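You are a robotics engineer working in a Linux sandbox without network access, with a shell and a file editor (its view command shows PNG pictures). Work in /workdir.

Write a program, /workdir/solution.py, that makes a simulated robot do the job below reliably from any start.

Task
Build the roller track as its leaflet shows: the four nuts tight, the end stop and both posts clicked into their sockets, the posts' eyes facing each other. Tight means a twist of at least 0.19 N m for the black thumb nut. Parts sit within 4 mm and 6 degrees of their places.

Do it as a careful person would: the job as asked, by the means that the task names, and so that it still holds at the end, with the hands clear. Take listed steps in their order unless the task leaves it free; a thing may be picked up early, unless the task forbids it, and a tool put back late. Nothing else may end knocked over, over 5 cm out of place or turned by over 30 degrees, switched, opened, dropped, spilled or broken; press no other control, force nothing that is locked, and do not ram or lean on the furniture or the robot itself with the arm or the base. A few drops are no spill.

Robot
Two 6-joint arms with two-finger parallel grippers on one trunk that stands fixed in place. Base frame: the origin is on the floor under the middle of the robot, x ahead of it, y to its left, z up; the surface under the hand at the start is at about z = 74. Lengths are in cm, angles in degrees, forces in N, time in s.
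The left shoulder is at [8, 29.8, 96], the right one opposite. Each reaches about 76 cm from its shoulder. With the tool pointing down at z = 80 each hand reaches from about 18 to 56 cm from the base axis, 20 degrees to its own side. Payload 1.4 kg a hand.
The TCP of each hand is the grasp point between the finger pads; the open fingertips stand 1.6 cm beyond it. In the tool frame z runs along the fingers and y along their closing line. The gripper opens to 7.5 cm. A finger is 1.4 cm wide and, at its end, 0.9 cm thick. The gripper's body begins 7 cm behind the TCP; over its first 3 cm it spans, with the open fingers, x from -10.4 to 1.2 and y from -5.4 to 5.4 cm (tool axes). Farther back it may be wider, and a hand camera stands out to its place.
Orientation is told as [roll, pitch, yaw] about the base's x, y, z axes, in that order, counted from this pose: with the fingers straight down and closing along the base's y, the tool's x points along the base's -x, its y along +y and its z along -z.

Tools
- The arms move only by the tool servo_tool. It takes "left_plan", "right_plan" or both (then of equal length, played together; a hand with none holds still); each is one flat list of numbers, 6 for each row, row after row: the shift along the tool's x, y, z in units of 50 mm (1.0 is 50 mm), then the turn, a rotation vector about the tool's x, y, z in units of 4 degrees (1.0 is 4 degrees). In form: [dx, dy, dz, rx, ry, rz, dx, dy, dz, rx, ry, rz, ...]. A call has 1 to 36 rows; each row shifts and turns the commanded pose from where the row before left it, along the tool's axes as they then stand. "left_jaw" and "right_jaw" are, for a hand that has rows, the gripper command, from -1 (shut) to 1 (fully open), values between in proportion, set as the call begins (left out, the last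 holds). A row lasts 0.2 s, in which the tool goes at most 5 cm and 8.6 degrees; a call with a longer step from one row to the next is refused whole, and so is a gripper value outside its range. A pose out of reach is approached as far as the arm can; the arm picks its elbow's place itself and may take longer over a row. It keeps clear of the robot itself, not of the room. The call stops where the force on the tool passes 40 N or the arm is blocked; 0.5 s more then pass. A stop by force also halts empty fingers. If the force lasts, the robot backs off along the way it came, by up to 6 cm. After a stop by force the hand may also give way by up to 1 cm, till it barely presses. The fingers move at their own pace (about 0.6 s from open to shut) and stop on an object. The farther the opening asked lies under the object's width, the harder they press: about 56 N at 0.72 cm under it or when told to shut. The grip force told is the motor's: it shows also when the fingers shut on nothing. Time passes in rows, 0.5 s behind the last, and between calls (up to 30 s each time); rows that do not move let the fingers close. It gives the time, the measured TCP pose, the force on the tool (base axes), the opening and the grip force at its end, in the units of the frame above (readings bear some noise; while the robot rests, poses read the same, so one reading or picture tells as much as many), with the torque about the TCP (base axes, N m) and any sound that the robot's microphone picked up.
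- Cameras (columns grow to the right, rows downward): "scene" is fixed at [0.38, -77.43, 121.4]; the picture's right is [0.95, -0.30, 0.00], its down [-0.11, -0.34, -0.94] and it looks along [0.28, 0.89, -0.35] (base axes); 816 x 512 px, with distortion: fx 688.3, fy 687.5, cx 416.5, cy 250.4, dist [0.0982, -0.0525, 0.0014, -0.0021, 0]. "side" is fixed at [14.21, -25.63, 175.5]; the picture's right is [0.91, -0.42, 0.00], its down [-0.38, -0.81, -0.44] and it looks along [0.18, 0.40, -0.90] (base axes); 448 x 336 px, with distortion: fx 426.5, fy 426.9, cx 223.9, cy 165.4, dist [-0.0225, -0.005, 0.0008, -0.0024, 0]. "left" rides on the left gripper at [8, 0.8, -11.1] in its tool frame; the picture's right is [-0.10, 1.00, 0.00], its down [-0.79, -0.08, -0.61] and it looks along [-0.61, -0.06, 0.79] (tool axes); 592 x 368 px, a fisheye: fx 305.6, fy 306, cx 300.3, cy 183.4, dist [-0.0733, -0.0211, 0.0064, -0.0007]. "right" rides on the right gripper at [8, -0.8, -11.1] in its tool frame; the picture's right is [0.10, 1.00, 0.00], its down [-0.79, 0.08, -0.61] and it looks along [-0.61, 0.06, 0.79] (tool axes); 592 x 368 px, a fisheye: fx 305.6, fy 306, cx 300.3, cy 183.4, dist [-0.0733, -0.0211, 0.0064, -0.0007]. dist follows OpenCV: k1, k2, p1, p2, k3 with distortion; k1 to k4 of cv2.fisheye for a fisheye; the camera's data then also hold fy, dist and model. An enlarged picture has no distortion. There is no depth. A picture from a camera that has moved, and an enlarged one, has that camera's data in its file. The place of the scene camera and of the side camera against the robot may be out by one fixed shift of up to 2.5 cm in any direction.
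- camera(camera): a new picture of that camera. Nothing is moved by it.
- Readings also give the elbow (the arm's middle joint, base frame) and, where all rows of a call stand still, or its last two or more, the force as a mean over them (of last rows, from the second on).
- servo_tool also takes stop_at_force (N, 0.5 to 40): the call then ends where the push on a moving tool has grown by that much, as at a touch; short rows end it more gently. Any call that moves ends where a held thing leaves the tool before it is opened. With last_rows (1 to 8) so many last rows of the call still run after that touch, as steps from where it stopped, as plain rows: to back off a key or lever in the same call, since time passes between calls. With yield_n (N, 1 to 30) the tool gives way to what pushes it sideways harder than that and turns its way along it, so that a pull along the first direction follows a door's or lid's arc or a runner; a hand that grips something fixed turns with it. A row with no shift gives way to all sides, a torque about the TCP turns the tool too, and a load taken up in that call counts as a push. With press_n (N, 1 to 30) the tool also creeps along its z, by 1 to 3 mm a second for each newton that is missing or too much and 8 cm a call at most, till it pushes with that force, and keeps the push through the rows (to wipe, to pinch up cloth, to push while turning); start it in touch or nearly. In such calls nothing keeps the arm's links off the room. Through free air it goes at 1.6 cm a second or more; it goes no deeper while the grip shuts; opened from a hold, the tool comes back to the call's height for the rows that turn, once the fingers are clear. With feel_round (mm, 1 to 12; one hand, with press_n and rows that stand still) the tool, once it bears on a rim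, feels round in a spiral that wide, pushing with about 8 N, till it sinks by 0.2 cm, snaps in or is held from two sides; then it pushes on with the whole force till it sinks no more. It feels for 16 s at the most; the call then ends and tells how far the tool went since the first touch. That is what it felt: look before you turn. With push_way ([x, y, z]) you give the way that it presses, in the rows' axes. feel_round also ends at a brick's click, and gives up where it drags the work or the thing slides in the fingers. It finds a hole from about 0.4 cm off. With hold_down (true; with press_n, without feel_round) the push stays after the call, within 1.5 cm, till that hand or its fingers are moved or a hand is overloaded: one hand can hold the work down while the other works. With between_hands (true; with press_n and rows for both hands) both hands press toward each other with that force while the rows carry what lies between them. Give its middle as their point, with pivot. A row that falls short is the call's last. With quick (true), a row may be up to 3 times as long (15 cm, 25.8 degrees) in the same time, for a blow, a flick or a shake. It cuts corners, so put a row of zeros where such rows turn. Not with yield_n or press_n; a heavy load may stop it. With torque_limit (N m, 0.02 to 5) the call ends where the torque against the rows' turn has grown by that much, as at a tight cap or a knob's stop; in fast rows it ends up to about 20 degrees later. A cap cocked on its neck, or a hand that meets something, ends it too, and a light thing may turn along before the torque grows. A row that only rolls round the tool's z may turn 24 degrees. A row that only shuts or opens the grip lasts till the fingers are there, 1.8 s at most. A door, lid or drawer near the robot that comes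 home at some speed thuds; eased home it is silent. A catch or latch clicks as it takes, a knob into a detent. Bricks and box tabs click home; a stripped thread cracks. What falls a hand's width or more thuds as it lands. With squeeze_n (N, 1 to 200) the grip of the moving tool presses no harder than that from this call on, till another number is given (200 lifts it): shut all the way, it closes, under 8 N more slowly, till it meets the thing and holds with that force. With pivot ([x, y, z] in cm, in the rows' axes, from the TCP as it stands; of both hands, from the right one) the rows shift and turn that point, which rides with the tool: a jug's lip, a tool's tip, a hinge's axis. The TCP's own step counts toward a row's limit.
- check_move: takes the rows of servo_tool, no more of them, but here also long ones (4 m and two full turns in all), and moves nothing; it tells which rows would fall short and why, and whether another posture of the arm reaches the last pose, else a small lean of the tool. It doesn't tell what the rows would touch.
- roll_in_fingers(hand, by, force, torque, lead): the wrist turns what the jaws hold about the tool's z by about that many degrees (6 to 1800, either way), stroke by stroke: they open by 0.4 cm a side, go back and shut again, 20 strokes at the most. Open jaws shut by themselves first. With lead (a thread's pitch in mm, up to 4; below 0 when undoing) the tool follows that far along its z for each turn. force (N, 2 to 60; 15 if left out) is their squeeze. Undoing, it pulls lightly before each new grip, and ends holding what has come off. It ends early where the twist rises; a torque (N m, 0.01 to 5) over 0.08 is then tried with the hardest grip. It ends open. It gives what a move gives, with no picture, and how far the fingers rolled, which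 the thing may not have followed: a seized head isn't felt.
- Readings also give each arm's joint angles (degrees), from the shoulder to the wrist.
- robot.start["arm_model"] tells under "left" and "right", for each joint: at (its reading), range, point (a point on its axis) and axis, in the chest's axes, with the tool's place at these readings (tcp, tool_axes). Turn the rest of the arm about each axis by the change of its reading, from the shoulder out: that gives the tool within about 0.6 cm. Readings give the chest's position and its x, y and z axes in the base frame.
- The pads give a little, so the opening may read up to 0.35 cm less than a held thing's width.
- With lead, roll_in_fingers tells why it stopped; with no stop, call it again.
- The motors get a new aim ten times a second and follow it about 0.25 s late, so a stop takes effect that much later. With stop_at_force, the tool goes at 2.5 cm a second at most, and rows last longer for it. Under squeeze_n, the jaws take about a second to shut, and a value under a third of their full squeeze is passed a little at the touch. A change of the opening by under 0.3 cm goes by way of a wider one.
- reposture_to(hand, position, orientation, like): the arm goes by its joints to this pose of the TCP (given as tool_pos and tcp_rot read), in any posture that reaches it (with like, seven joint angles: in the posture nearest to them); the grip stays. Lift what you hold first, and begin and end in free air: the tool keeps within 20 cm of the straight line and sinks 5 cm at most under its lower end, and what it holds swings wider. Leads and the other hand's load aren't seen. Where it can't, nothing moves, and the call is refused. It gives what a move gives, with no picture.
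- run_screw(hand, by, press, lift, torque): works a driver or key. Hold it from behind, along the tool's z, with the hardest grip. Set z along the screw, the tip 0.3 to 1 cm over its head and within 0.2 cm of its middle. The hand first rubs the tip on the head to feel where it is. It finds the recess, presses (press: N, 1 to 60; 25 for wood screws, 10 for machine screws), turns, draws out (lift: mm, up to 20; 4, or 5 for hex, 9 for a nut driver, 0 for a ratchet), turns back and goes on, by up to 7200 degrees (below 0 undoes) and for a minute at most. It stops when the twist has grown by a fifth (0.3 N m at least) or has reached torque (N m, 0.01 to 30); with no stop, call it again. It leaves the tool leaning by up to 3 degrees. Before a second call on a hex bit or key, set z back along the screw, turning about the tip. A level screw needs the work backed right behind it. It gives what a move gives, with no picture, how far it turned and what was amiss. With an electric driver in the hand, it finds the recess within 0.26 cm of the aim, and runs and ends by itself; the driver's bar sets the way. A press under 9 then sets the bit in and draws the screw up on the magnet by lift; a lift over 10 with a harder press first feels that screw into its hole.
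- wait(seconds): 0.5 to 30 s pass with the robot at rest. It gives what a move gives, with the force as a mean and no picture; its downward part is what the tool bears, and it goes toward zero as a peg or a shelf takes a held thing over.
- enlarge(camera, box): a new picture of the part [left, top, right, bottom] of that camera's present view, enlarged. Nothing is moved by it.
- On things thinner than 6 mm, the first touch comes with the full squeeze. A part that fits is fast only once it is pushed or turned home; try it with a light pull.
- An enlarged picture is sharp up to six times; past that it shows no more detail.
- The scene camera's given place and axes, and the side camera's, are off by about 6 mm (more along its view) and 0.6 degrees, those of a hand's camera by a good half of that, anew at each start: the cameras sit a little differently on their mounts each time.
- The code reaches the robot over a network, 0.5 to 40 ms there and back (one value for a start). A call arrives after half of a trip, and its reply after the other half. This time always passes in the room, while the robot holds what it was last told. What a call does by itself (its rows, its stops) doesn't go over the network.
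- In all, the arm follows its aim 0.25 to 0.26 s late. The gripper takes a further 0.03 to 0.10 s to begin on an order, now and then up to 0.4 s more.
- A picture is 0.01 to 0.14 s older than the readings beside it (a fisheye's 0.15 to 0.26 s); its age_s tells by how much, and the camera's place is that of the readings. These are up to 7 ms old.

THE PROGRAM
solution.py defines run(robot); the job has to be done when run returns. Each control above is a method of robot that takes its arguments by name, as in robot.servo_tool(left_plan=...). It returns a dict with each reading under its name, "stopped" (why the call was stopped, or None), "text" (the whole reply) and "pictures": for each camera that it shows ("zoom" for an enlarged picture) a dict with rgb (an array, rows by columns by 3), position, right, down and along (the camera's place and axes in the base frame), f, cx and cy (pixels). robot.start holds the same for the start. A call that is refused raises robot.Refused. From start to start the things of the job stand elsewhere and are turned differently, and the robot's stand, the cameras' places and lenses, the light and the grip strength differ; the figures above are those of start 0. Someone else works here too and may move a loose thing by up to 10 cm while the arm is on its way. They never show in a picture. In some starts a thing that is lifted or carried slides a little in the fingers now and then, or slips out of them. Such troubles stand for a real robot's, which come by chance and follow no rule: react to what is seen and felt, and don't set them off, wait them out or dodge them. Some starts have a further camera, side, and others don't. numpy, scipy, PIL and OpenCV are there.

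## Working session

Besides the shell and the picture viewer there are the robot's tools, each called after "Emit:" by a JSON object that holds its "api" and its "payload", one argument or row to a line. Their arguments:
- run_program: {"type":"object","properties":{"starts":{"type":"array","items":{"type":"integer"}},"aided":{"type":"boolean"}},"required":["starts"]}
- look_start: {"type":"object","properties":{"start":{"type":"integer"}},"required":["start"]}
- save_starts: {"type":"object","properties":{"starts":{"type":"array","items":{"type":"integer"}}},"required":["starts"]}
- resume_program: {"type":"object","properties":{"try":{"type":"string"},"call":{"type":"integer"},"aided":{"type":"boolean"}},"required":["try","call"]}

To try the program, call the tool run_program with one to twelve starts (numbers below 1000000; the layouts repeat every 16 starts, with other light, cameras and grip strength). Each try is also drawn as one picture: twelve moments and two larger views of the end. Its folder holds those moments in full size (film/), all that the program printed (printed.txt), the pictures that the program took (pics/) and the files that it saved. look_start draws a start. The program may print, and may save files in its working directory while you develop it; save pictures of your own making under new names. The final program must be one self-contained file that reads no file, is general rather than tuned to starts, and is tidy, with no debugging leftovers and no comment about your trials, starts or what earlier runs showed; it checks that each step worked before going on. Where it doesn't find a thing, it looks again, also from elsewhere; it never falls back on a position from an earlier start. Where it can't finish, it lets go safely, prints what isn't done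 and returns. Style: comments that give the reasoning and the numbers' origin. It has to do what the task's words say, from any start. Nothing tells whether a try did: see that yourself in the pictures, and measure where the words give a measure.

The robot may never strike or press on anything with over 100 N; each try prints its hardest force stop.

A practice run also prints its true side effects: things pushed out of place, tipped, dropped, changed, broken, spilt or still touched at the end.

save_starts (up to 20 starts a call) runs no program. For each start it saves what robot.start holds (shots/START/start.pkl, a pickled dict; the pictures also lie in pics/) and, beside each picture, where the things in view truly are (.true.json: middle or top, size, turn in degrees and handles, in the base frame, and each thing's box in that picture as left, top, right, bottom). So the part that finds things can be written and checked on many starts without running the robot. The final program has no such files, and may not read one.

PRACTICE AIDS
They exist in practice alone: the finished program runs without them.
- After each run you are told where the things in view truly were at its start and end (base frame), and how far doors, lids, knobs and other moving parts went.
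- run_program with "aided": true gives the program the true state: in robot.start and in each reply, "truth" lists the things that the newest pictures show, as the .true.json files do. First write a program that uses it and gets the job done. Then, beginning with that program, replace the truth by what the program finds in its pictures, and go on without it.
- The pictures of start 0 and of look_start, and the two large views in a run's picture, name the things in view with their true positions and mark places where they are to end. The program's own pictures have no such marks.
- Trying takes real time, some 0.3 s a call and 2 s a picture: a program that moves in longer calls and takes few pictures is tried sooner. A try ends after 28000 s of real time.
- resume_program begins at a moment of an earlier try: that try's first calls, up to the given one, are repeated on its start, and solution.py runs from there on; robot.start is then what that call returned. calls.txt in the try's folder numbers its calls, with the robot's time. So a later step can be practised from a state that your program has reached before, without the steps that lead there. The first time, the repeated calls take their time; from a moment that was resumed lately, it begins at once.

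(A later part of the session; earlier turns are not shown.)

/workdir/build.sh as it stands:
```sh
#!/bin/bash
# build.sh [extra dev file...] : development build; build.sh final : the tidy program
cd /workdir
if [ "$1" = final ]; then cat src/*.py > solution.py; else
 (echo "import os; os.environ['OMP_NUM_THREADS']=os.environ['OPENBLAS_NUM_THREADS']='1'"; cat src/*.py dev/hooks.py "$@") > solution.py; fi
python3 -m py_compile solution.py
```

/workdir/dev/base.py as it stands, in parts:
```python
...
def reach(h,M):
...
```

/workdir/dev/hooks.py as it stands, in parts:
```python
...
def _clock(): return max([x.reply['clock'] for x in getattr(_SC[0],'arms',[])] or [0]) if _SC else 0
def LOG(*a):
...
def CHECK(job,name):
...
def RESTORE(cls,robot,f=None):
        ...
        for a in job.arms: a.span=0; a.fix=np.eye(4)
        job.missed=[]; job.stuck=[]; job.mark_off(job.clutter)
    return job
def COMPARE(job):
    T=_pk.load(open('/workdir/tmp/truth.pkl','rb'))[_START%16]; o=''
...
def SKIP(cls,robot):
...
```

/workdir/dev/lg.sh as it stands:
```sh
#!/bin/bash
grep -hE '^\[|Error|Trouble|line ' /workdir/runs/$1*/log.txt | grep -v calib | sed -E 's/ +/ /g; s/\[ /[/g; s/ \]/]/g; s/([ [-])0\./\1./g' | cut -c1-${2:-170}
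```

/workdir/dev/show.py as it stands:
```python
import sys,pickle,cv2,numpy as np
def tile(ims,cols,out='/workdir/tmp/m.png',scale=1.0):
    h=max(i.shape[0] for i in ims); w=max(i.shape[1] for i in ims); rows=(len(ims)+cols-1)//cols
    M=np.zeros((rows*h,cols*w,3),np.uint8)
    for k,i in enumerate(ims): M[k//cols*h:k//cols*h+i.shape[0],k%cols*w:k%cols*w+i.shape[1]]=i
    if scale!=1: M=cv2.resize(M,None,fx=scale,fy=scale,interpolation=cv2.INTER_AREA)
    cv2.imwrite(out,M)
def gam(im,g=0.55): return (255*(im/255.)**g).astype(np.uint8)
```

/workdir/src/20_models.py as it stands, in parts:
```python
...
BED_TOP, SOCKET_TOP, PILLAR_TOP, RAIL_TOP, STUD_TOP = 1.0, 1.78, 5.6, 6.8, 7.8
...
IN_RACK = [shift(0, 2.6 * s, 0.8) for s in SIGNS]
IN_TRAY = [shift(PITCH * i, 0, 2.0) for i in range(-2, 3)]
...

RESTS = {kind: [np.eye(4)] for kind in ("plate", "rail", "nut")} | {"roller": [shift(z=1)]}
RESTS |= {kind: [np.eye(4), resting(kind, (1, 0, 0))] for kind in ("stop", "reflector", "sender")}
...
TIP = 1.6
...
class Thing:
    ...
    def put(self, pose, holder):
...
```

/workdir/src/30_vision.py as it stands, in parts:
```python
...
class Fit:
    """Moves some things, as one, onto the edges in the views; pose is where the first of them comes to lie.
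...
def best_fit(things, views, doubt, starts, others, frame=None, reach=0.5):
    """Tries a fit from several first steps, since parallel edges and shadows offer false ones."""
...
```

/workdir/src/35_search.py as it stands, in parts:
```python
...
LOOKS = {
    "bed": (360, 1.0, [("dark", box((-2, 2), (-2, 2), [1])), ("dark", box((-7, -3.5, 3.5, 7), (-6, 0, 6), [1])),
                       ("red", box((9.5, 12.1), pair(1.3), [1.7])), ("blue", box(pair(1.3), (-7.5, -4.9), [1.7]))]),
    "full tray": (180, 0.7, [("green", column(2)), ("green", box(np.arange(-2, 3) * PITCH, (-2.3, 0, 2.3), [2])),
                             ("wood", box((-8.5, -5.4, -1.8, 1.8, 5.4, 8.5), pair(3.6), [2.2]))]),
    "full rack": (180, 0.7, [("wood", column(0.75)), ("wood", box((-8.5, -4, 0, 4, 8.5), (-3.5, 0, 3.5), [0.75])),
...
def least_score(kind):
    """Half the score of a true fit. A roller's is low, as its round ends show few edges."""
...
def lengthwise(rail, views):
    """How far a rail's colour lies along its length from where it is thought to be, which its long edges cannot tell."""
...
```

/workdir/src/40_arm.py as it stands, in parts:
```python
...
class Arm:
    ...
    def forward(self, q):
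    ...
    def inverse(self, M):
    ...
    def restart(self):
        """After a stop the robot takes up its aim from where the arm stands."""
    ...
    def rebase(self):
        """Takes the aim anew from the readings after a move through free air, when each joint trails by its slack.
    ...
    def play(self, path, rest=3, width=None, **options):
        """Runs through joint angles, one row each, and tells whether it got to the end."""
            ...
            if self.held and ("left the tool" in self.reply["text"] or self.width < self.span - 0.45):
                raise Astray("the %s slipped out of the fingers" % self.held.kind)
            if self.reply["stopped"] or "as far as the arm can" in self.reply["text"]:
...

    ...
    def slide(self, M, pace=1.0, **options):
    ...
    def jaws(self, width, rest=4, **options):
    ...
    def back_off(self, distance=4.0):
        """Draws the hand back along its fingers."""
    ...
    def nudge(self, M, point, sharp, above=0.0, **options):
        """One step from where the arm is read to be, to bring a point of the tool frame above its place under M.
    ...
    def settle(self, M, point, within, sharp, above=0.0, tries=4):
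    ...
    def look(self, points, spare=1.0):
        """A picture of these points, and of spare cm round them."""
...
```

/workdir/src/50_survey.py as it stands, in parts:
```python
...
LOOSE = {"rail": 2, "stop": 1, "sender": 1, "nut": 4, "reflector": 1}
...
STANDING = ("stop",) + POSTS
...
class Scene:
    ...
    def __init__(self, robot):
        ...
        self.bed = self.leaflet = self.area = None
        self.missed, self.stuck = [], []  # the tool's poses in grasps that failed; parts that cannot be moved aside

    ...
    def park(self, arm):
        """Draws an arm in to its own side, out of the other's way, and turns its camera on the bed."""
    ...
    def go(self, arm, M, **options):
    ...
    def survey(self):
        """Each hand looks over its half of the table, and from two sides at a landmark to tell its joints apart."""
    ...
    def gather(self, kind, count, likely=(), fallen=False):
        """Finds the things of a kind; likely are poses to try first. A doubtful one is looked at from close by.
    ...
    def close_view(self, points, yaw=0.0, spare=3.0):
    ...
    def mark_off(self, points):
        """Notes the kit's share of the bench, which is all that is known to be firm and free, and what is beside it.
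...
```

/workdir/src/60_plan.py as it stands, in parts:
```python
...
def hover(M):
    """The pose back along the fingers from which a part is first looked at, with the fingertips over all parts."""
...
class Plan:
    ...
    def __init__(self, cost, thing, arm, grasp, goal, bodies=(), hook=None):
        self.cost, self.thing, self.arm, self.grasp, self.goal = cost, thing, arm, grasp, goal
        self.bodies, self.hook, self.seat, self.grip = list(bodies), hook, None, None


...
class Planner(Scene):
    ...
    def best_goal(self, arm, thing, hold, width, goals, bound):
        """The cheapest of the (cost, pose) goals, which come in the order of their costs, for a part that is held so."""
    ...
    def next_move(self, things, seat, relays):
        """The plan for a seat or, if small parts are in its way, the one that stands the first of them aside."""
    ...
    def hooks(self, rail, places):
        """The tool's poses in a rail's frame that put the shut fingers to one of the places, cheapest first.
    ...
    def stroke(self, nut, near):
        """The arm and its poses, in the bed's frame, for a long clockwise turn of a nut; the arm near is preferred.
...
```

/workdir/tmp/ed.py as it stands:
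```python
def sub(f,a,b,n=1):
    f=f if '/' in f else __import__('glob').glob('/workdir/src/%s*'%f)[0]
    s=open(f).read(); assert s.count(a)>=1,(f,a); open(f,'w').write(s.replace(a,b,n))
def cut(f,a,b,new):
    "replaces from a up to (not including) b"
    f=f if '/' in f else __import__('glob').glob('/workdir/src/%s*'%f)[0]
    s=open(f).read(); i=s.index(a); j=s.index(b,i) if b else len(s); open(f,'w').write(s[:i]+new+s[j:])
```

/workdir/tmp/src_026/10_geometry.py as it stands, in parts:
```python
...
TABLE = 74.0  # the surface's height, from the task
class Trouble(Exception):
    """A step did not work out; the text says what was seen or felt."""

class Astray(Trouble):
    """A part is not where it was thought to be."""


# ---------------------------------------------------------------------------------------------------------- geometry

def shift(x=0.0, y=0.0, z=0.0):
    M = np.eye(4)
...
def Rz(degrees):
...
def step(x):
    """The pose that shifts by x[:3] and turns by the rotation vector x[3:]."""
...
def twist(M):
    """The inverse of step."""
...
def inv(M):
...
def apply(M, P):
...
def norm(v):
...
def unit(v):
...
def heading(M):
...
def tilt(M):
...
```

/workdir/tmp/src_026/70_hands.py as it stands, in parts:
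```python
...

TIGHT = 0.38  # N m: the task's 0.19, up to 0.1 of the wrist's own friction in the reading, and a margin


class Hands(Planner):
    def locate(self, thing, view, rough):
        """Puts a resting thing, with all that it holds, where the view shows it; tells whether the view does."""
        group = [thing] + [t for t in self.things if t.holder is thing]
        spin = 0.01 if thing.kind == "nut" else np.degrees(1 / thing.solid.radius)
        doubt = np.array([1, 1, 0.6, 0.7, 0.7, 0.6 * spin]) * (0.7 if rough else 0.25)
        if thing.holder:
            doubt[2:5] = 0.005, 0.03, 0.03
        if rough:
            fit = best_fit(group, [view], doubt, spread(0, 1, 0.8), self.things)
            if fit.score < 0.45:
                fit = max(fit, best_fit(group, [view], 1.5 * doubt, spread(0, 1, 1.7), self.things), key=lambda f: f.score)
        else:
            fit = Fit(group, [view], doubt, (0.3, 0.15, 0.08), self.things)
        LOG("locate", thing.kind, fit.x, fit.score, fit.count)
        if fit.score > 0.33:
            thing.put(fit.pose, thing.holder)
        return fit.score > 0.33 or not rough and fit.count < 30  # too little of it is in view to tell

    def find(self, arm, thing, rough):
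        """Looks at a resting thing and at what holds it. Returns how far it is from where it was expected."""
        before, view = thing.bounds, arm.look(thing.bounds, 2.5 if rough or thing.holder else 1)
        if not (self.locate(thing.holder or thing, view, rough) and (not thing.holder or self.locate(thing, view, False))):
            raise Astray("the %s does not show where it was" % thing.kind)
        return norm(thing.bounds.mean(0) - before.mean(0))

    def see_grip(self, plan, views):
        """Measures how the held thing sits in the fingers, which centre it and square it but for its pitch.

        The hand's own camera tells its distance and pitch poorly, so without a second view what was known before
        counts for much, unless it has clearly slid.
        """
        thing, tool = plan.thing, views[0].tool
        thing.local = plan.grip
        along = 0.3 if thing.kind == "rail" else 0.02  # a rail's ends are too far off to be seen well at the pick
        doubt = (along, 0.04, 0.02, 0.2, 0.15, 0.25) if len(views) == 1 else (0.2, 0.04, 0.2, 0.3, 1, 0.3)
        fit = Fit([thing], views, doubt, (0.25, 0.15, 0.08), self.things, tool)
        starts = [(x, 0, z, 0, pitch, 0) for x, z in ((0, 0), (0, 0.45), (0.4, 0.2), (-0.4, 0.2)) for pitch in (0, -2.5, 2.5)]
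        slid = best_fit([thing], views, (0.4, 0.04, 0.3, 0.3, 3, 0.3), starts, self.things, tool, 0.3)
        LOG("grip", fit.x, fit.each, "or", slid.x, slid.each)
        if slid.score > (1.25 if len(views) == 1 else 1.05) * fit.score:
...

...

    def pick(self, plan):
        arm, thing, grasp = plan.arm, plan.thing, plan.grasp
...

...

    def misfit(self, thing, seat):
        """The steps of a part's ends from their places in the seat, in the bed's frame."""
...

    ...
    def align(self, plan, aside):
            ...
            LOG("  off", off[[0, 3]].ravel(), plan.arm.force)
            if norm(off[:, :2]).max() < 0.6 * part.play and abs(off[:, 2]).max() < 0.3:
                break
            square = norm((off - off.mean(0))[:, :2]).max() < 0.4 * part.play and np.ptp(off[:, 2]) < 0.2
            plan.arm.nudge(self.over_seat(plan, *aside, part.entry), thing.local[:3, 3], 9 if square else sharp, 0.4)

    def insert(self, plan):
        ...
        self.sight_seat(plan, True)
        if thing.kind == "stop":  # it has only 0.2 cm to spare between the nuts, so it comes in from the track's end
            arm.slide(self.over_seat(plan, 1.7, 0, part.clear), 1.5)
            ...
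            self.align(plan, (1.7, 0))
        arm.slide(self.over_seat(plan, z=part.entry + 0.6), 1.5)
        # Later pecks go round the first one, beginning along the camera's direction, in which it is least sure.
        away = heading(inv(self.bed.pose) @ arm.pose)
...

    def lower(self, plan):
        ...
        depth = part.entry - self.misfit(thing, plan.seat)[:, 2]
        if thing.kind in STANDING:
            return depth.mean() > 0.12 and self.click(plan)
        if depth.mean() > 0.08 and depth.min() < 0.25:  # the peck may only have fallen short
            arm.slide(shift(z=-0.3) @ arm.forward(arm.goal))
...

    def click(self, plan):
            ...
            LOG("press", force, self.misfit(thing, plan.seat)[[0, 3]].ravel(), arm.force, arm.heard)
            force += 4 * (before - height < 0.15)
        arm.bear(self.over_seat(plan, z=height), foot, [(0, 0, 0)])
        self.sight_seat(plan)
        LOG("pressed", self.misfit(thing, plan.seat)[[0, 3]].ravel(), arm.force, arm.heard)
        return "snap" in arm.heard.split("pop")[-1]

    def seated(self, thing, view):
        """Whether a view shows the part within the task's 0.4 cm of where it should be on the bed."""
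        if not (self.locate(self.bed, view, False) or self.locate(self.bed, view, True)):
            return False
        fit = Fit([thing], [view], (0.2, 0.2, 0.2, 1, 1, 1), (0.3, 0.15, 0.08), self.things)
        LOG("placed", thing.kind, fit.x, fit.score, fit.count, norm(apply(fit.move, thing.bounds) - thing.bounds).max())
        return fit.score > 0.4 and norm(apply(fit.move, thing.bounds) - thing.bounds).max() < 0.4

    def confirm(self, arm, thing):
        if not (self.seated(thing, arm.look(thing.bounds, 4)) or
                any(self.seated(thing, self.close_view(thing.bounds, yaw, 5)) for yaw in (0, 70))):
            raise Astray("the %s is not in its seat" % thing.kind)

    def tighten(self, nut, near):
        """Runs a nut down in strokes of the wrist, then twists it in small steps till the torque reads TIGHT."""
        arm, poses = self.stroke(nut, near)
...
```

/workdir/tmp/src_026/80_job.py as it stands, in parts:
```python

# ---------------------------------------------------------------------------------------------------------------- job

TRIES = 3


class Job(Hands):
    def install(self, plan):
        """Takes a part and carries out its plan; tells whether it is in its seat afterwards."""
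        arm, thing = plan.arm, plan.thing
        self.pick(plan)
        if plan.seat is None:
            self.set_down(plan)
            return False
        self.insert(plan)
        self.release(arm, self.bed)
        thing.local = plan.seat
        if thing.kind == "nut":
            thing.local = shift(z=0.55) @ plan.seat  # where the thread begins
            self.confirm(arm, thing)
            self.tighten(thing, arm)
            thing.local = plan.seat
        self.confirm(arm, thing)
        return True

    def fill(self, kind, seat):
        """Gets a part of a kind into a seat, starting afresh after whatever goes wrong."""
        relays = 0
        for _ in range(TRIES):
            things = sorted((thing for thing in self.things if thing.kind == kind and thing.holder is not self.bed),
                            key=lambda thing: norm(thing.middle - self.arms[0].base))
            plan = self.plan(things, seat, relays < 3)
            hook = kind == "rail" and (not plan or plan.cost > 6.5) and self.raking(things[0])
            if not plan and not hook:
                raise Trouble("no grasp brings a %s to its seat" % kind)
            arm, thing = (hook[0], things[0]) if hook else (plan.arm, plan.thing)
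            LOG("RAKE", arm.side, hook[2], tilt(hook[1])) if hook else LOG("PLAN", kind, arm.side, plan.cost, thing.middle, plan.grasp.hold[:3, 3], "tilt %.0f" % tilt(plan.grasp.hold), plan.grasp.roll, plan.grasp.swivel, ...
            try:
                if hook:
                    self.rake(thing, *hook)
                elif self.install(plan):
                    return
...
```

```bash
cd /workdir; cat dev/off.py; for s in 32 34 35 38 41; do echo $s; dev/lg.sh 021_start$s 200 | grep -E "twist" | sed -E 's/.*twist (\S+) (\S+) \[\S+ \S+ (\S+)\].*/\2:\3/' | tr '\n' ' ' | cut -c1-700; echo; done
```

```text
import os; os.environ['OMP_NUM_THREADS']=os.environ['OPENBLAS_NUM_THREADS']='1'
import pickle,glob,time,sys,numpy as np,cv2
from show import tile,gam
OFFLINE=True
exec(compile(''.join(open(f).read() for f in sorted(glob.glob('/workdir/src/*.py'))),'src','exec'))
np.set_printoptions(suppress=True,precision=2,linewidth=200)
LOG=print
START=pickle.load(open('/workdir/shots/0/start.pkl','rb')); TRUTH=pickle.load(open('/workdir/tmp/truth.pkl','rb'))
class _R: start=START
def rundir(r): return glob.glob(f'/workdir/runs/{r}*')[0]
def load(r,idx=None,arms=None):
    d=rundir(r); fs=sorted(glob.glob(d+'/pics/*_zoom.png'),key=lambda f:int(os.path.basename(f).split('_')[0])); ms=sorted(int(os.path.basename(f)[:-4]) for f in glob.glob(d+'/views/*.pkl')); out=[]
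    for i,f in zip(ms,fs[-len(ms):] if len(fs)>len(ms) else fs):
        if idx is not None and i not in idx: continue
        m=pickle.load(open(f'{d}/views/{i}.pkl','rb'))
        a=Arm(_R,m['side']) if arms is None else arms.setdefault(m['side'],Arm(_R,m['side']))
        for k in('told_mount','mount','offsets','base','width'): setattr(a,k,m[k])
        a.lash=m.get('lash',np.zeros(6)); a.white=m.get('white'); a.told_base=m.get('told_base',m['base']); a.first=m.get('first',a.first); a.errors=m.get('errors',a.errors)
        v=View(a,{**m['pic'],'rgb':np.ascontiguousarray(cv2.imread(f)[:,:,::-1])}); v.meta=m; v.index=i
        v.things=[Thing(k,p) for k,p in m['things']]; out.append(v)
        for t,h in zip(v.things,m.get('holders',[])):
            if h is not None: t.put(t.pose,v.things[h])
        a.read=v.read; a.lash=np.zeros(6); a.fix=m.get('fix',np.eye(4))
        for M,w,h in m.get('other',[]):
            if h is not None:
                v.fix=a.fix; v.beside=gripper(M,w,SOLID_FINGERS)+[(CAMERA,M)]
                f=Fit([v.things[0]]+[t for t in v.things if t.holder is v.things[0]],[v],(1.5,1.5,1.5,.8,.8,.8),(1,.5,.2,.08),v.things); v.fix=inv(f.move)@v.fix
        if m.get('hi') is not None: a.held=v.things[m['hi']]; a.held.put(v.tool@m['held'][1],a)
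    return out
def draw(v,items=(),scale=1,g=0.8,label=None):
    im=cv2.resize(gam(v.rgb[:,:,::-1],g),None,fx=scale,fy=scale,interpolation=cv2.INTER_CUBIC if scale>1 else cv2.INTER_AREA)
    for t in items:
        m=Match(v,[t],0.05,items)
        if not len(m.P): continue
        w=m.hits(np.eye(4))
        for p,k in zip(m.px,w): cv2.circle(im,tuple(np.round(((p+.5)*scale-.5)*8).astype(int)),7,(0,255,0) if k>0.3 else (255,0,255),-1,cv2.LINE_AA,3)
    cv2.putText(im,label or str(v.index),(3,14),0,.5,(0,0,255),1,cv2.LINE_AA); return im
def job_from(run,name,cls=None):
    g=dict(globals()); g['OFFLINE']=True; exec(open('/workdir/dev/hooks.py').read(),g)
    return g['RESTORE'](cls or globals().get('Job',Hands),None,sorted(glob.glob(rundir(run)+'/ck_*_%s.pkl'%name))[-1])
32
-.67:.26 -3.23:.3 -6.07:.29 -8.84:.3 -11.49:.36 -1.63:.14 -4.23:.15 -7.07:.13 -10.57:.1 -13.29:.04 -16.26:.05 -18.51:.01 -20.43:.22 -22.93:.28 -25.44:.34 -1.48:.2 -3.60:.28 -6.41:.3 -8.48:.29 -11.48:.31 -14.00:.34 

34
-.63:.27 -3.20:.28 -5.98:.24 -8.66:.27 -11.59:.23 -14.57:.2 -17.24:.17 -20.14:.13 -23.25:.11 -25.78:.07 -28.90:.02 -32.02:. -34.30:-.02 -36.34:.18 -38.20:.28 -40.31:.33 -1.01:.31 -3.16:.26 -6.39:.33 

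35
-1.80:.09 -5.42:.02 -7.72:.05 -10.78:.03 -12.78:.13 -14.73:.28 -17.12:.33 -.93:.24 -3.25:.25 -6.20:.23 -9.33:.21 -11.83:.21 -15.05:.2 -17.67:.17 -20.49:.14 -23.18:.13 -26.59:-.02 -29.22:.03 -31.56:.06 -33.59:.17 -35.78:.2 -38.19:.26 -40.39:.32 -1.09:.26 -3.60:.29 -6.39:.33 -1.28:.17 -3.87:.19 -7.13:.13 -10.22:.06 -13.76:. -15.92:.02 -18.50:.1 -20.62:.16 -23.07:.19 -25.41:.27 -27.69:.3 -30.25:.32 

38

41
```

```bash
cd /workdir; cp -r src tmp/src_026b; PYTHONPATH=tmp python3 - <<'E'
from ed import *
sub('10','''class Astray(Trouble):
    """A part is not where it was thought to be."""
''','''class Astray(Trouble):
    """A thing is not where it was thought to be."""

    def __init__(self, thing, what):
        super().__init__("the %s %s" % (thing.kind, what))
        self.thing = thing
''')
sub('40','''raise Astray("the %s slipped out of the fingers" % self.held.kind)''','''raise Astray(self.held, "slipped out of the fingers")''')
sub('20','''RESTS = {kind: [np.eye(4)] for kind in ("plate", "rail", "nut")}''','''RESTS = {kind: [np.eye(4)] for kind in ("rack", "tray", "plate", "rail", "nut")}''')
sub('50','''self.missed, self.stuck = [], []  # the tool's poses in grasps that failed; parts that cannot be moved aside''',
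'''self.lost = []  # things to be looked for anew
        self.missed = []  # the tool's poses in grasps that failed
        self.stuck = []  # parts that cannot be moved aside''')
cut('70','class Hands(Planner):','    def see_grip','''class Hands(Planner):
    def locate(self, thing, view, rough):
        """Puts a resting thing, with all that it holds, where the view shows it; tells whether the view does."""
        group = [thing] + [t for t in self.things if t.holder is thing]
        spin = 0.01 if thing.kind == "nut" else np.degrees(1 / thing.solid.radius)
        doubt = np.array([1, 1, 0.6, 0.7, 0.7, 0.6 * spin]) * (0.7 if rough else 0.25)
        if thing.holder:
            doubt[2:5] = 0.005, 0.03, 0.03
        if rough:
            fit = best_fit(group, [view], doubt, spread(0, 1, 0.8), self.things)
            if fit.score < 0.5:
                fit = max(fit, best_fit(group, [view], 1.5 * doubt, spread(0, 1, 1.7), self.things), key=lambda f: f.score)
        else:
            fit = Fit(group, [view], doubt, (0.3, 0.15, 0.08), self.things)
        LOG("locate", thing.kind, fit.x, fit.score, fit.count)
        if fit.score < least_score(thing.kind):
            return not rough and fit.count < 30  # too little of it is in view to tell
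        thing.put(fit.pose, thing.holder)
        along = thing.kind == "rail" and lengthwise(thing, [view])
        if along:
            thing.local = thing.local @ shift(along)
            thing.put(best_fit(group, [view], doubt, [(x, 0, 0, 0, 0, 0) for x in (0, -0.6, 0.6)], self.things).pose, None)
        return True

    def find(self, arm, thing, rough):
        """Looks at a resting thing and at what holds it. Returns how far it is from where it was expected."""
        before, view = thing.bounds, arm.look(thing.bounds, 2.5 if rough or thing.holder else 1)
        for t, roughly in ((thing.holder, rough), (thing, rough and not thing.holder)):
            if t and not self.locate(t, view, roughly):
                raise Astray(t, "does not show where it was")
        return norm(thing.bounds - before).max()

    def berths(self, kind):
        """The empty places that holders have for a kind of part, as (holder, pose in it)."""
        places = {("bed", kind): SEATS.get(kind, []), ("rack", "plate"): IN_RACK, ("tray", "roller"): IN_TRAY}
        return [(holder, M) for holder in self.things for M in places.get((holder.kind, kind), [])
                if not self.occupant(holder, kind, M)]

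    def occupant(self, holder, kind, place):
        return next((t for t in self.things if t.holder is holder and t.kind == kind
                     and norm(t.local[:2, 3] - place[:2, 3]) < 1), None)

    def seek(self, thing):
        """Finds a thing anew, first within the 10 cm that someone may have moved it, and notes what holds it."""
        kind, before, things = thing.kind, thing.pose, self.things
        self.things = [t for t in things if thing not in (t, t.holder)]
        try:
            berths = [(holder, M @ shift(z=THREAD / 2 * (kind == "nut"))) for holder, M in self.berths(kind)]
            self.views = [self.close_view(thing.bounds * (1, 1, 0) + (0, 0, TABLE + 1), yaw, 12) for yaw in (0, 60)]
            pose = self.gather(kind, 1, [before] + [holder.pose @ M for holder, M in berths], True)[0].pose
        finally:
            self.things, self.views = things, []
        pose = pose @ Rz(180 * (LOOKS[kind][0] == 180 and pose[:3, 0] @ before[:3, 0] < 0))
        thing.put(pose, None)
        LOG("SOUGHT", kind, thing.middle, tilt(pose))
        # A stop or post is set anew even if it stands in its socket, since only the snap tells that it is fast.
        for holder, M in berths if kind not in STANDING else ():
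            if norm(apply(holder.pose @ M, thing.solid.middle) - thing.middle) < 0.6:
                thing.local, thing.holder = M, holder
                if holder is self.bed and kind != "nut" and not self.seated(thing, self.close_view(thing.bounds, 0, 5)):
                    thing.put(pose, None)

''')
cut('70','    def pick(self, plan):','    def misfit','''    def reach(self, plan, pose, width):
        """Hovers over a pose in the part's frame. Tells whether the part lies near enough to where the plan has it."""
        self.go(plan.arm, hover(plan.thing.pose @ pose), width=width)
        return self.find(plan.arm, plan.thing, True) < 1.5

    def pick(self, plan):
        arm, thing, grasp = plan.arm, plan.thing, plan.grasp
        M, top = thing.pose @ grasp.pick, apply(thing.pose, thing.solid.corners)[:, 2].max()
        near = grasp.pick @ shift(z=(top + 0.6 - apply(M, (0, 0, TIP))[2]) / M[2, 2])  # the fingertips just over the part
        self.missed.append(M)  # until it has worked
        for _ in range(3):
            arm.slide(thing.pose @ near, 1.5)
            moved = self.find(arm, thing, False)
            if moved > 1.5:
                raise Astray(thing, "has moved")
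            if moved < 0.4:
                break
        arm.settle(thing.pose @ near, (0, 0, TIP), 0.15, 0.8)
        M = thing.pose @ grasp.pick
        arm.slide(M, 1.5)
        arm.settle(M, (0, 0, TIP / 2), 0.12, 0.8, tries=2)
        LOG("down", twist(inv(M) @ arm.pose), arm.force)
        # As a rolled hand shuts, its lower fingertip leaves the table; so it follows down, to keep the upper one low.
        sink = 0.02 * abs(grasp.roll) * (thing.kind in FLAT)
        arm.play([arm.inverse(shift(z=-sink) @ arm.forward(arm.goal))], 5, 0, squeeze_n=200)
        LOG("shut", arm.width, arm.reply[arm.side + "_grip_force"], twist(inv(M) @ arm.pose))
        if abs(arm.width - grasp.width + 0.1) > 0.35:
            raise Astray(thing, "is not rightly between the fingers, which shut to %.1f cm" % arm.width)
        self.missed.pop()
        plan.origin, plan.grip = M @ inv(grasp.hold), step(twist(inv(arm.pose) @ M) * (1, 0, 1, 0, 1, 0)) @ inv(grasp.hold)
        arm.held, arm.span, thing.holder, thing.local = thing, grasp.width, arm, plan.grip
        up = plan.origin[:3, 2] if thing.kind == "plate" else np.array([0, 0, 1])
        arm.slide(shift(*2.5 * up) @ M, 1.3)
        self.see_grip(plan, [arm.look(thing.bounds, 0.8)])

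    def release(self, arm, holder):
        arm.held.put(arm.held.pose, holder)
        arm.held = None
        arm.jaws(arm.span + 0.7)
        arm.back_off()

    def set_down(self, plan):
        """Stands the held part on its spot. The soft arm is aimed 0.3 cm too low, so that the part surely bears."""
        arm, thing = plan.arm, plan.thing
        self.go(arm, shift(z=2.5) @ plan.goal @ inv(thing.local))
        self.see_grip(plan, [arm.look(thing.bounds, 0.8)])
        M = plan.goal @ inv(thing.local)
        arm.slide(shift(z=1) @ M, 1.5)
        arm.settle(M, thing.local[:3, 3], 0.3, 1, 1.0, 2)
        arm.nudge(M, thing.local[:3, 3], 9, -0.3)
        LOG("set", twist(inv(plan.goal) @ thing.pose), arm.force)
        self.release(arm, None)
        self.find(arm, thing, True)

    def rake(self, plan, pull):
        """Puts the shut fingers behind a rail and draws it nearer."""
        arm, M = plan.arm, plan.thing.pose @ plan.hook
        arm.slide(M @ shift(z=-2.5), 1.5)
        arm.settle(M @ shift(z=-2.5), (0, 0, TIP), 0.2, 1, tries=2)
        arm.slide(M, 1.5)
        LOG("hook", twist(inv(M) @ arm.pose), arm.force)
        self.lost.append(plan.thing)
        arm.slide(shift(*pull) @ M, 0.6)
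        LOG("raked", twist(inv(shift(*pull) @ M) @ arm.pose), arm.force)
        arm.slide(shift(*pull * 0.9 + (0, 0, 4)) @ M, 1.5)
        plan.thing.local = plan.goal

''')
sub('70','''            if norm(off[:, :2]).max() < 0.6 * part.play and abs(off[:, 2]).max() < 0.3:
                break
''','''            if norm(off[:, :2]).max() < 0.6 * part.play and abs(off[:, 2]).max() < 0.3 or abs(plan.arm.force[2]) > 12:
                break  # it is there, or it bears on something with more than the joints' friction
''')
cut('70','''        if thing.kind == "stop":  # it has only''','''        arm.slide(self.over_seat(plan, z=part.entry + 0.6), 1.5)
        # Later''','''        if thing.kind in STANDING:  # these come down clear of the nuts and rails, and in from outside
            out = unit(plan.seat[:2, 3]) * (2.4 if thing.kind == "stop" else 0.8)
            arm.slide(self.over_seat(plan, *out, part.clear), 1.5)
            arm.slide(self.over_seat(plan, *out, part.entry + 0.9), 1.5)
            self.sight_seat(plan)
            self.align(plan, out)
''')
sub('70','''        if thing.kind in STANDING:
            return depth.mean() > 0.12 and self.click(plan)
''','''        if thing.kind in STANDING:
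            return depth.mean() > 0.12 and norm(self.misfit(thing, plan.seat).mean(0)[:2]) < 0.2 and self.click(plan)
''')
sub('70','''            force += 4 * (before - height < 0.15)
''','''            force += 4 * (before - height < 0.15)
            if norm(self.misfit(thing, plan.seat).mean(0)[:2]) > 0.35:  # it is sliding off the rim
                break
''')
cut('70','    def seated(self','    def tighten','''    def seated(self, thing, view):
        """Whether a view shows the part within the task's 0.4 cm of where it should be on the bed."""
        if not (self.locate(self.bed, view, False) or self.locate(self.bed, view, True)):
            return False
        fit = Fit([thing], [view], (0.2, 0.2, 0.2, 1, 1, 1), (0.3, 0.15, 0.08), self.things)
        off = norm(apply(fit.move, thing.bounds) - thing.bounds).max()
        LOG("placed", thing.kind, fit.x, fit.score, fit.count, off)
        return fit.score > (0.55 if thing.kind in ("plate", "rail") else 0.4) and off < 0.4  # long edges match by chance

    def confirm(self, arm, thing):
        if not (self.seated(thing, arm.look(thing.bounds, 4)) or
                any(self.seated(thing, self.close_view(thing.bounds, yaw, 5)) for yaw in (0, 70))):
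            raise Astray(thing, "is not in its seat")

''')
cut('70','    def tighten',None,'''    def tighten(self, nut, arm, poses):
        """Runs a nut down in strokes of the wrist, then twists it in small steps till the torque reads TIGHT."""
        LOG("stroke", arm.side, len(poses), tilt(poses[0]))
        self.go(arm, self.bed.pose @ poses[0] @ shift(z=-2.5), width=3.8)
        self.locate(self.bed, arm.look(nut.bounds, 4), True)
        arm.slide(shift(z=0.15) @ self.bed.pose @ poses[0])
        # Each stroke sinks a little more than the thread's 0.1 cm a turn, to keep the nut on it.
        path = [arm.inverse(shift(z=z) @ self.bed.pose @ M) for z, M in zip(np.linspace(0.15, 0, len(poses)), poses)]
        small_steps = [a + (b - a) * t for a, b in zip(path[:4], path[1:]) for t in np.linspace(0.2, 1, 5)]
        snug = tight = False
        for k in range(6 + 400 // len(path)):  # the thread takes six turns; this allows nine
            arm.jaws(0, 5, squeeze_n=50 if snug else 22)  # at 22 N the fingers ride over the nut's corners near TIGHT
            if arm.width < 1.9:
                raise Astray(nut, "is not on its stud")
            before = arm.torque[2], arm.width, apply(inv(self.bed.pose @ nut.local), arm.pose[:3, 3])
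            if snug:
                for q in small_steps:
                    arm.play([q], 1)
                    LOG("  twist", q[5] - path[0][5], arm.q[5] - path[0][5], arm.torque, arm.heard)
                    tight = arm.torque[2] >= TIGHT
                    if tight:
                        break
                snug = arm.torque[2] > TIGHT / 2
                HOOK("tight", self, arm, path, tight)
            else:
                snug = not arm.play(path[1:], 1, torque_limit=0.22)
            LOG("turn", k, *before, "->", arm.torque[2], apply(inv(self.bed.pose @ nut.local), arm.pose[:3, 3]), arm.force, arm.reply["stopped"], arm.heard)
            arm.jaws(3.8)
            arm.restart()
            if tight:
                nut.local = shift(*nut.local[:2, 3], RAIL_TOP)
                return arm.back_off(3)
            done = np.argmin([abs(q[5] - arm.q[5]) for q in path])
            arm.play(path[done::-1], 2)
            arm.rebase()
            if abs(arm.q - path[0]).max() > 0.5:
                arm.play(path[:1], 2)
        raise Trouble("the nut does not get tight")


''')
sub('70','''TIGHT = 0.38''','''THREAD = 0.55  # how far over the rail a nut rests before it is turned
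TIGHT = 0.38''')
sub('60','''self.bodies, self.hook, self.seat, self.grip = list(bodies), hook, None, None''','''self.bodies, self.hook = list(bodies), hook
        self.seat = self.origin = self.grip = None  # origin is the thing's pose before the lift, grip that in the tool''')
open('src/80_job.py','w').write('''# ---------------------------------------------------------------------------------------------------------------- job

MOVES, FAILURES = 16, 5  # for one seat; drags, relays and parts in the way can take half of these moves


class Job(Hands):
    def carry_out(self, plan):
        """Carries out a plan, unless the part turns out to lie elsewhere."""
        arm, thing = plan.arm, plan.thing
        if not plan.grasp:
            pull = apply(plan.goal, plan.hook[:3, 3]) - apply(thing.pose, plan.hook[:3, 3])
            if self.reach(plan, plan.hook, 0):
                self.rake(plan, pull)
        elif arm.held or self.reach(plan, plan.grasp.pick, plan.grasp.opening):
            if not arm.held:
                self.pick(plan)
            if plan.seat is None:
                return self.set_down(plan)
            self.insert(plan)
            self.release(arm, self.bed)
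            thing.local = shift(z=THREAD * (thing.kind == "nut")) @ plan.seat

    def fill(self, kind, seat):
        """Gets a part of a kind into a seat, and makes sure of it. After whatever goes wrong it takes stock and goes on."""
        plan, arm, relays, failures, self.stuck = None, self.arms[0], 0, 0, []
        for _ in range(MOVES):
            try:
                # A plate or roller stays in the hand for another try, as it would not stay put on the table.
                if arm.held and arm.held.kind in LOOSE:
                    self.put_away(plan)
                while self.lost:
                    self.seek(self.lost[0])
                    self.lost.pop(0)
                if not self.occupant(self.bed, kind, seat):
                    if not arm.held:
                        parts = [t for t in self.things if t.kind == kind and t.holder is not self.bed]
                        plan = self.next_move(sorted(parts, key=lambda t: norm(t.middle - self.arms[0].base)), seat, relays)
                        arm = plan.arm
                        relays += plan.seat is None and plan.hook is None and plan.thing.kind == kind
                        LOG("RAKE", arm.side, plan.cost, plan.thing.middle, plan.hook[:3, 3], tilt(plan.hook), plan.goal[:2, 3], heading(inv(plan.thing.pose) @ plan.goal)) if not plan.grasp else LOG("PLAN", plan.thing.kind, arm.side, plan.cost, plan.thing.middle, plan.grasp.hold[:3, 3], "tilt %.0f" % tilt(plan.grasp.hold), plan.grasp.roll, plan.grasp.swivel, plan.goal[:2, 3] if plan.seat is None else "")
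                    self.carry_out(plan)
                thing = self.occupant(self.bed, kind, seat)
                if thing:
                    if kind == "nut":
                        arm, poses = self.stroke(thing, arm)
                        self.tighten(thing, arm, poses)
                    return self.confirm(arm, thing)
            except Trouble as trouble:
                print("Trouble:", trouble)
                LOG("TROUBLE", trouble, arm.heard)
                self.free(arm, trouble)
                CHECK(self, "trouble")
                failures += 1
                if failures == FAILURES:
                    break
        if arm.held:
            self.put_away(plan)
        raise Trouble("a %s could not be put in" % kind)

    def free(self, arm, trouble):
        """Notes what has gone astray, and takes an empty hand away from the work."""
        if isinstance(trouble, Astray) and trouble.thing not in self.lost:
            self.lost.append(trouble.thing)
        if arm.held in self.lost:
            arm.held.put(arm.held.pose, None)
            arm.held = None
        if not arm.held and arm.pose[2, 3] < TABLE + 12:
            arm.jaws(arm.width + 0.8)
            arm.back_off()

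    def put_away(self, plan):
        """Stands the held part on a free spot, or else where it came from."""
        arm, thing = plan.arm, plan.thing
        spots = self.spots(thing, SEATS[thing.kind][0]) if thing.kind in LOOSE else []
        goal = self.best_goal(arm, thing, inv(thing.local), arm.span, spots, 25)[1]
        plan.goal = plan.origin if goal is None else goal
        self.set_down(plan)

    def inspect(self):
        """Looks at the finished track once more. Returns the parts that no view shows in their seats."""
        doubtful = [thing for thing in self.things if thing.holder is self.bed]
        for yaw in (0, 70, -70):
            if doubtful:
                view = self.close_view(np.vstack([thing.bounds for thing in doubtful]), yaw, 3)
                doubtful = [thing for thing in doubtful if not self.seated(thing, view)]
        return doubtful

    def clear(self):
        for arm in self.arms:
            if not arm.held:
                self.park(arm)


def run(robot):
    job, steps = Job(robot), [(kind, seat) for kind in PARTS for seat in SEATS[kind]]
    try:
        job.survey()
        COMPARE(job); CHECK(job, "survey")
        while steps:
            job.fill(*steps[0])
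            CHECK(job, "%s%d" % (steps[0][0], 16 - len(steps)))
            steps.pop(0)
        for thing in job.inspect():
            print("The last look does not show a %s in its seat." % thing.kind)
    except (Trouble, robot.Refused) as trouble:
        print("Stopped:", trouble)
    print("Not done: " + ", ".join(kind for kind, _ in steps) if steps else "All parts are put in.")
    try:
        job.clear()
    except (Trouble, robot.Refused) as trouble:
        print("The hands are not drawn back:", trouble)
''')
sub('dev/hooks.py',"        job.missed=[]; job.stuck=[]; job.mark_off(job.clutter)\n","        job.missed=[]; job.stuck=[]; job.mark_off(job.clutter)\n    if not hasattr(job,'lost'): job.lost=[]\n")
E
cat > dev/e16.py <<'E'
def HOOK(what,job,arm,path,tight):
    if not tight or _START not in (32,35): return
    q0=arm.goal.copy(); d=(path[1]-path[0])/5
    for i in range(1,25):
        arm.play([q0+d*i],2); LOG('  OVER',(q0+d*i)[5]-path[0][5],arm.q[5]-path[0][5],arm.torque,arm.width,arm.heard,arm.reply['stopped'])
        if 'crack' in arm.heard: break
def run(robot):
    try:
        job=SKIP(Job,robot)
        todo=(("rail",0),("nut",0)) if _START in (32,35) else (("rail",0),("rail",1),("stop",0),("reflector",0),("sender",0))
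        for kind,k in todo:
            if _clock()>520: break
            try:
                job.fill(kind,SEATS[kind][k]); CHECK(job,'%s%d'%(kind,k))
            except Trouble:
                LOG('FAILED',kind,k,_tb.format_exc())
                if any(a.held for a in job.arms): return
        LOG('INSPECT',[t.kind for t in job.inspect()])
    except Exception: LOG(_tb.format_exc())
E
./build.sh dev/e16.py; nproc; ls runs/*/ck_*survey.pkl | sed 's/.*runs.//; s/.ck.*//' | tr '\n' ' '
```

```text
2
010_start27 011_start16 011_start27 014_start16 016_start17 016_start18 016_start19 016_start20 021_start32 021_start33 021_start34 021_start35 021_start36 021_start37 021_start39 021_start40 021_start42 021_start43 026_start38 026_start41 026_start44 026_start45 026_start46 026_start47 
```

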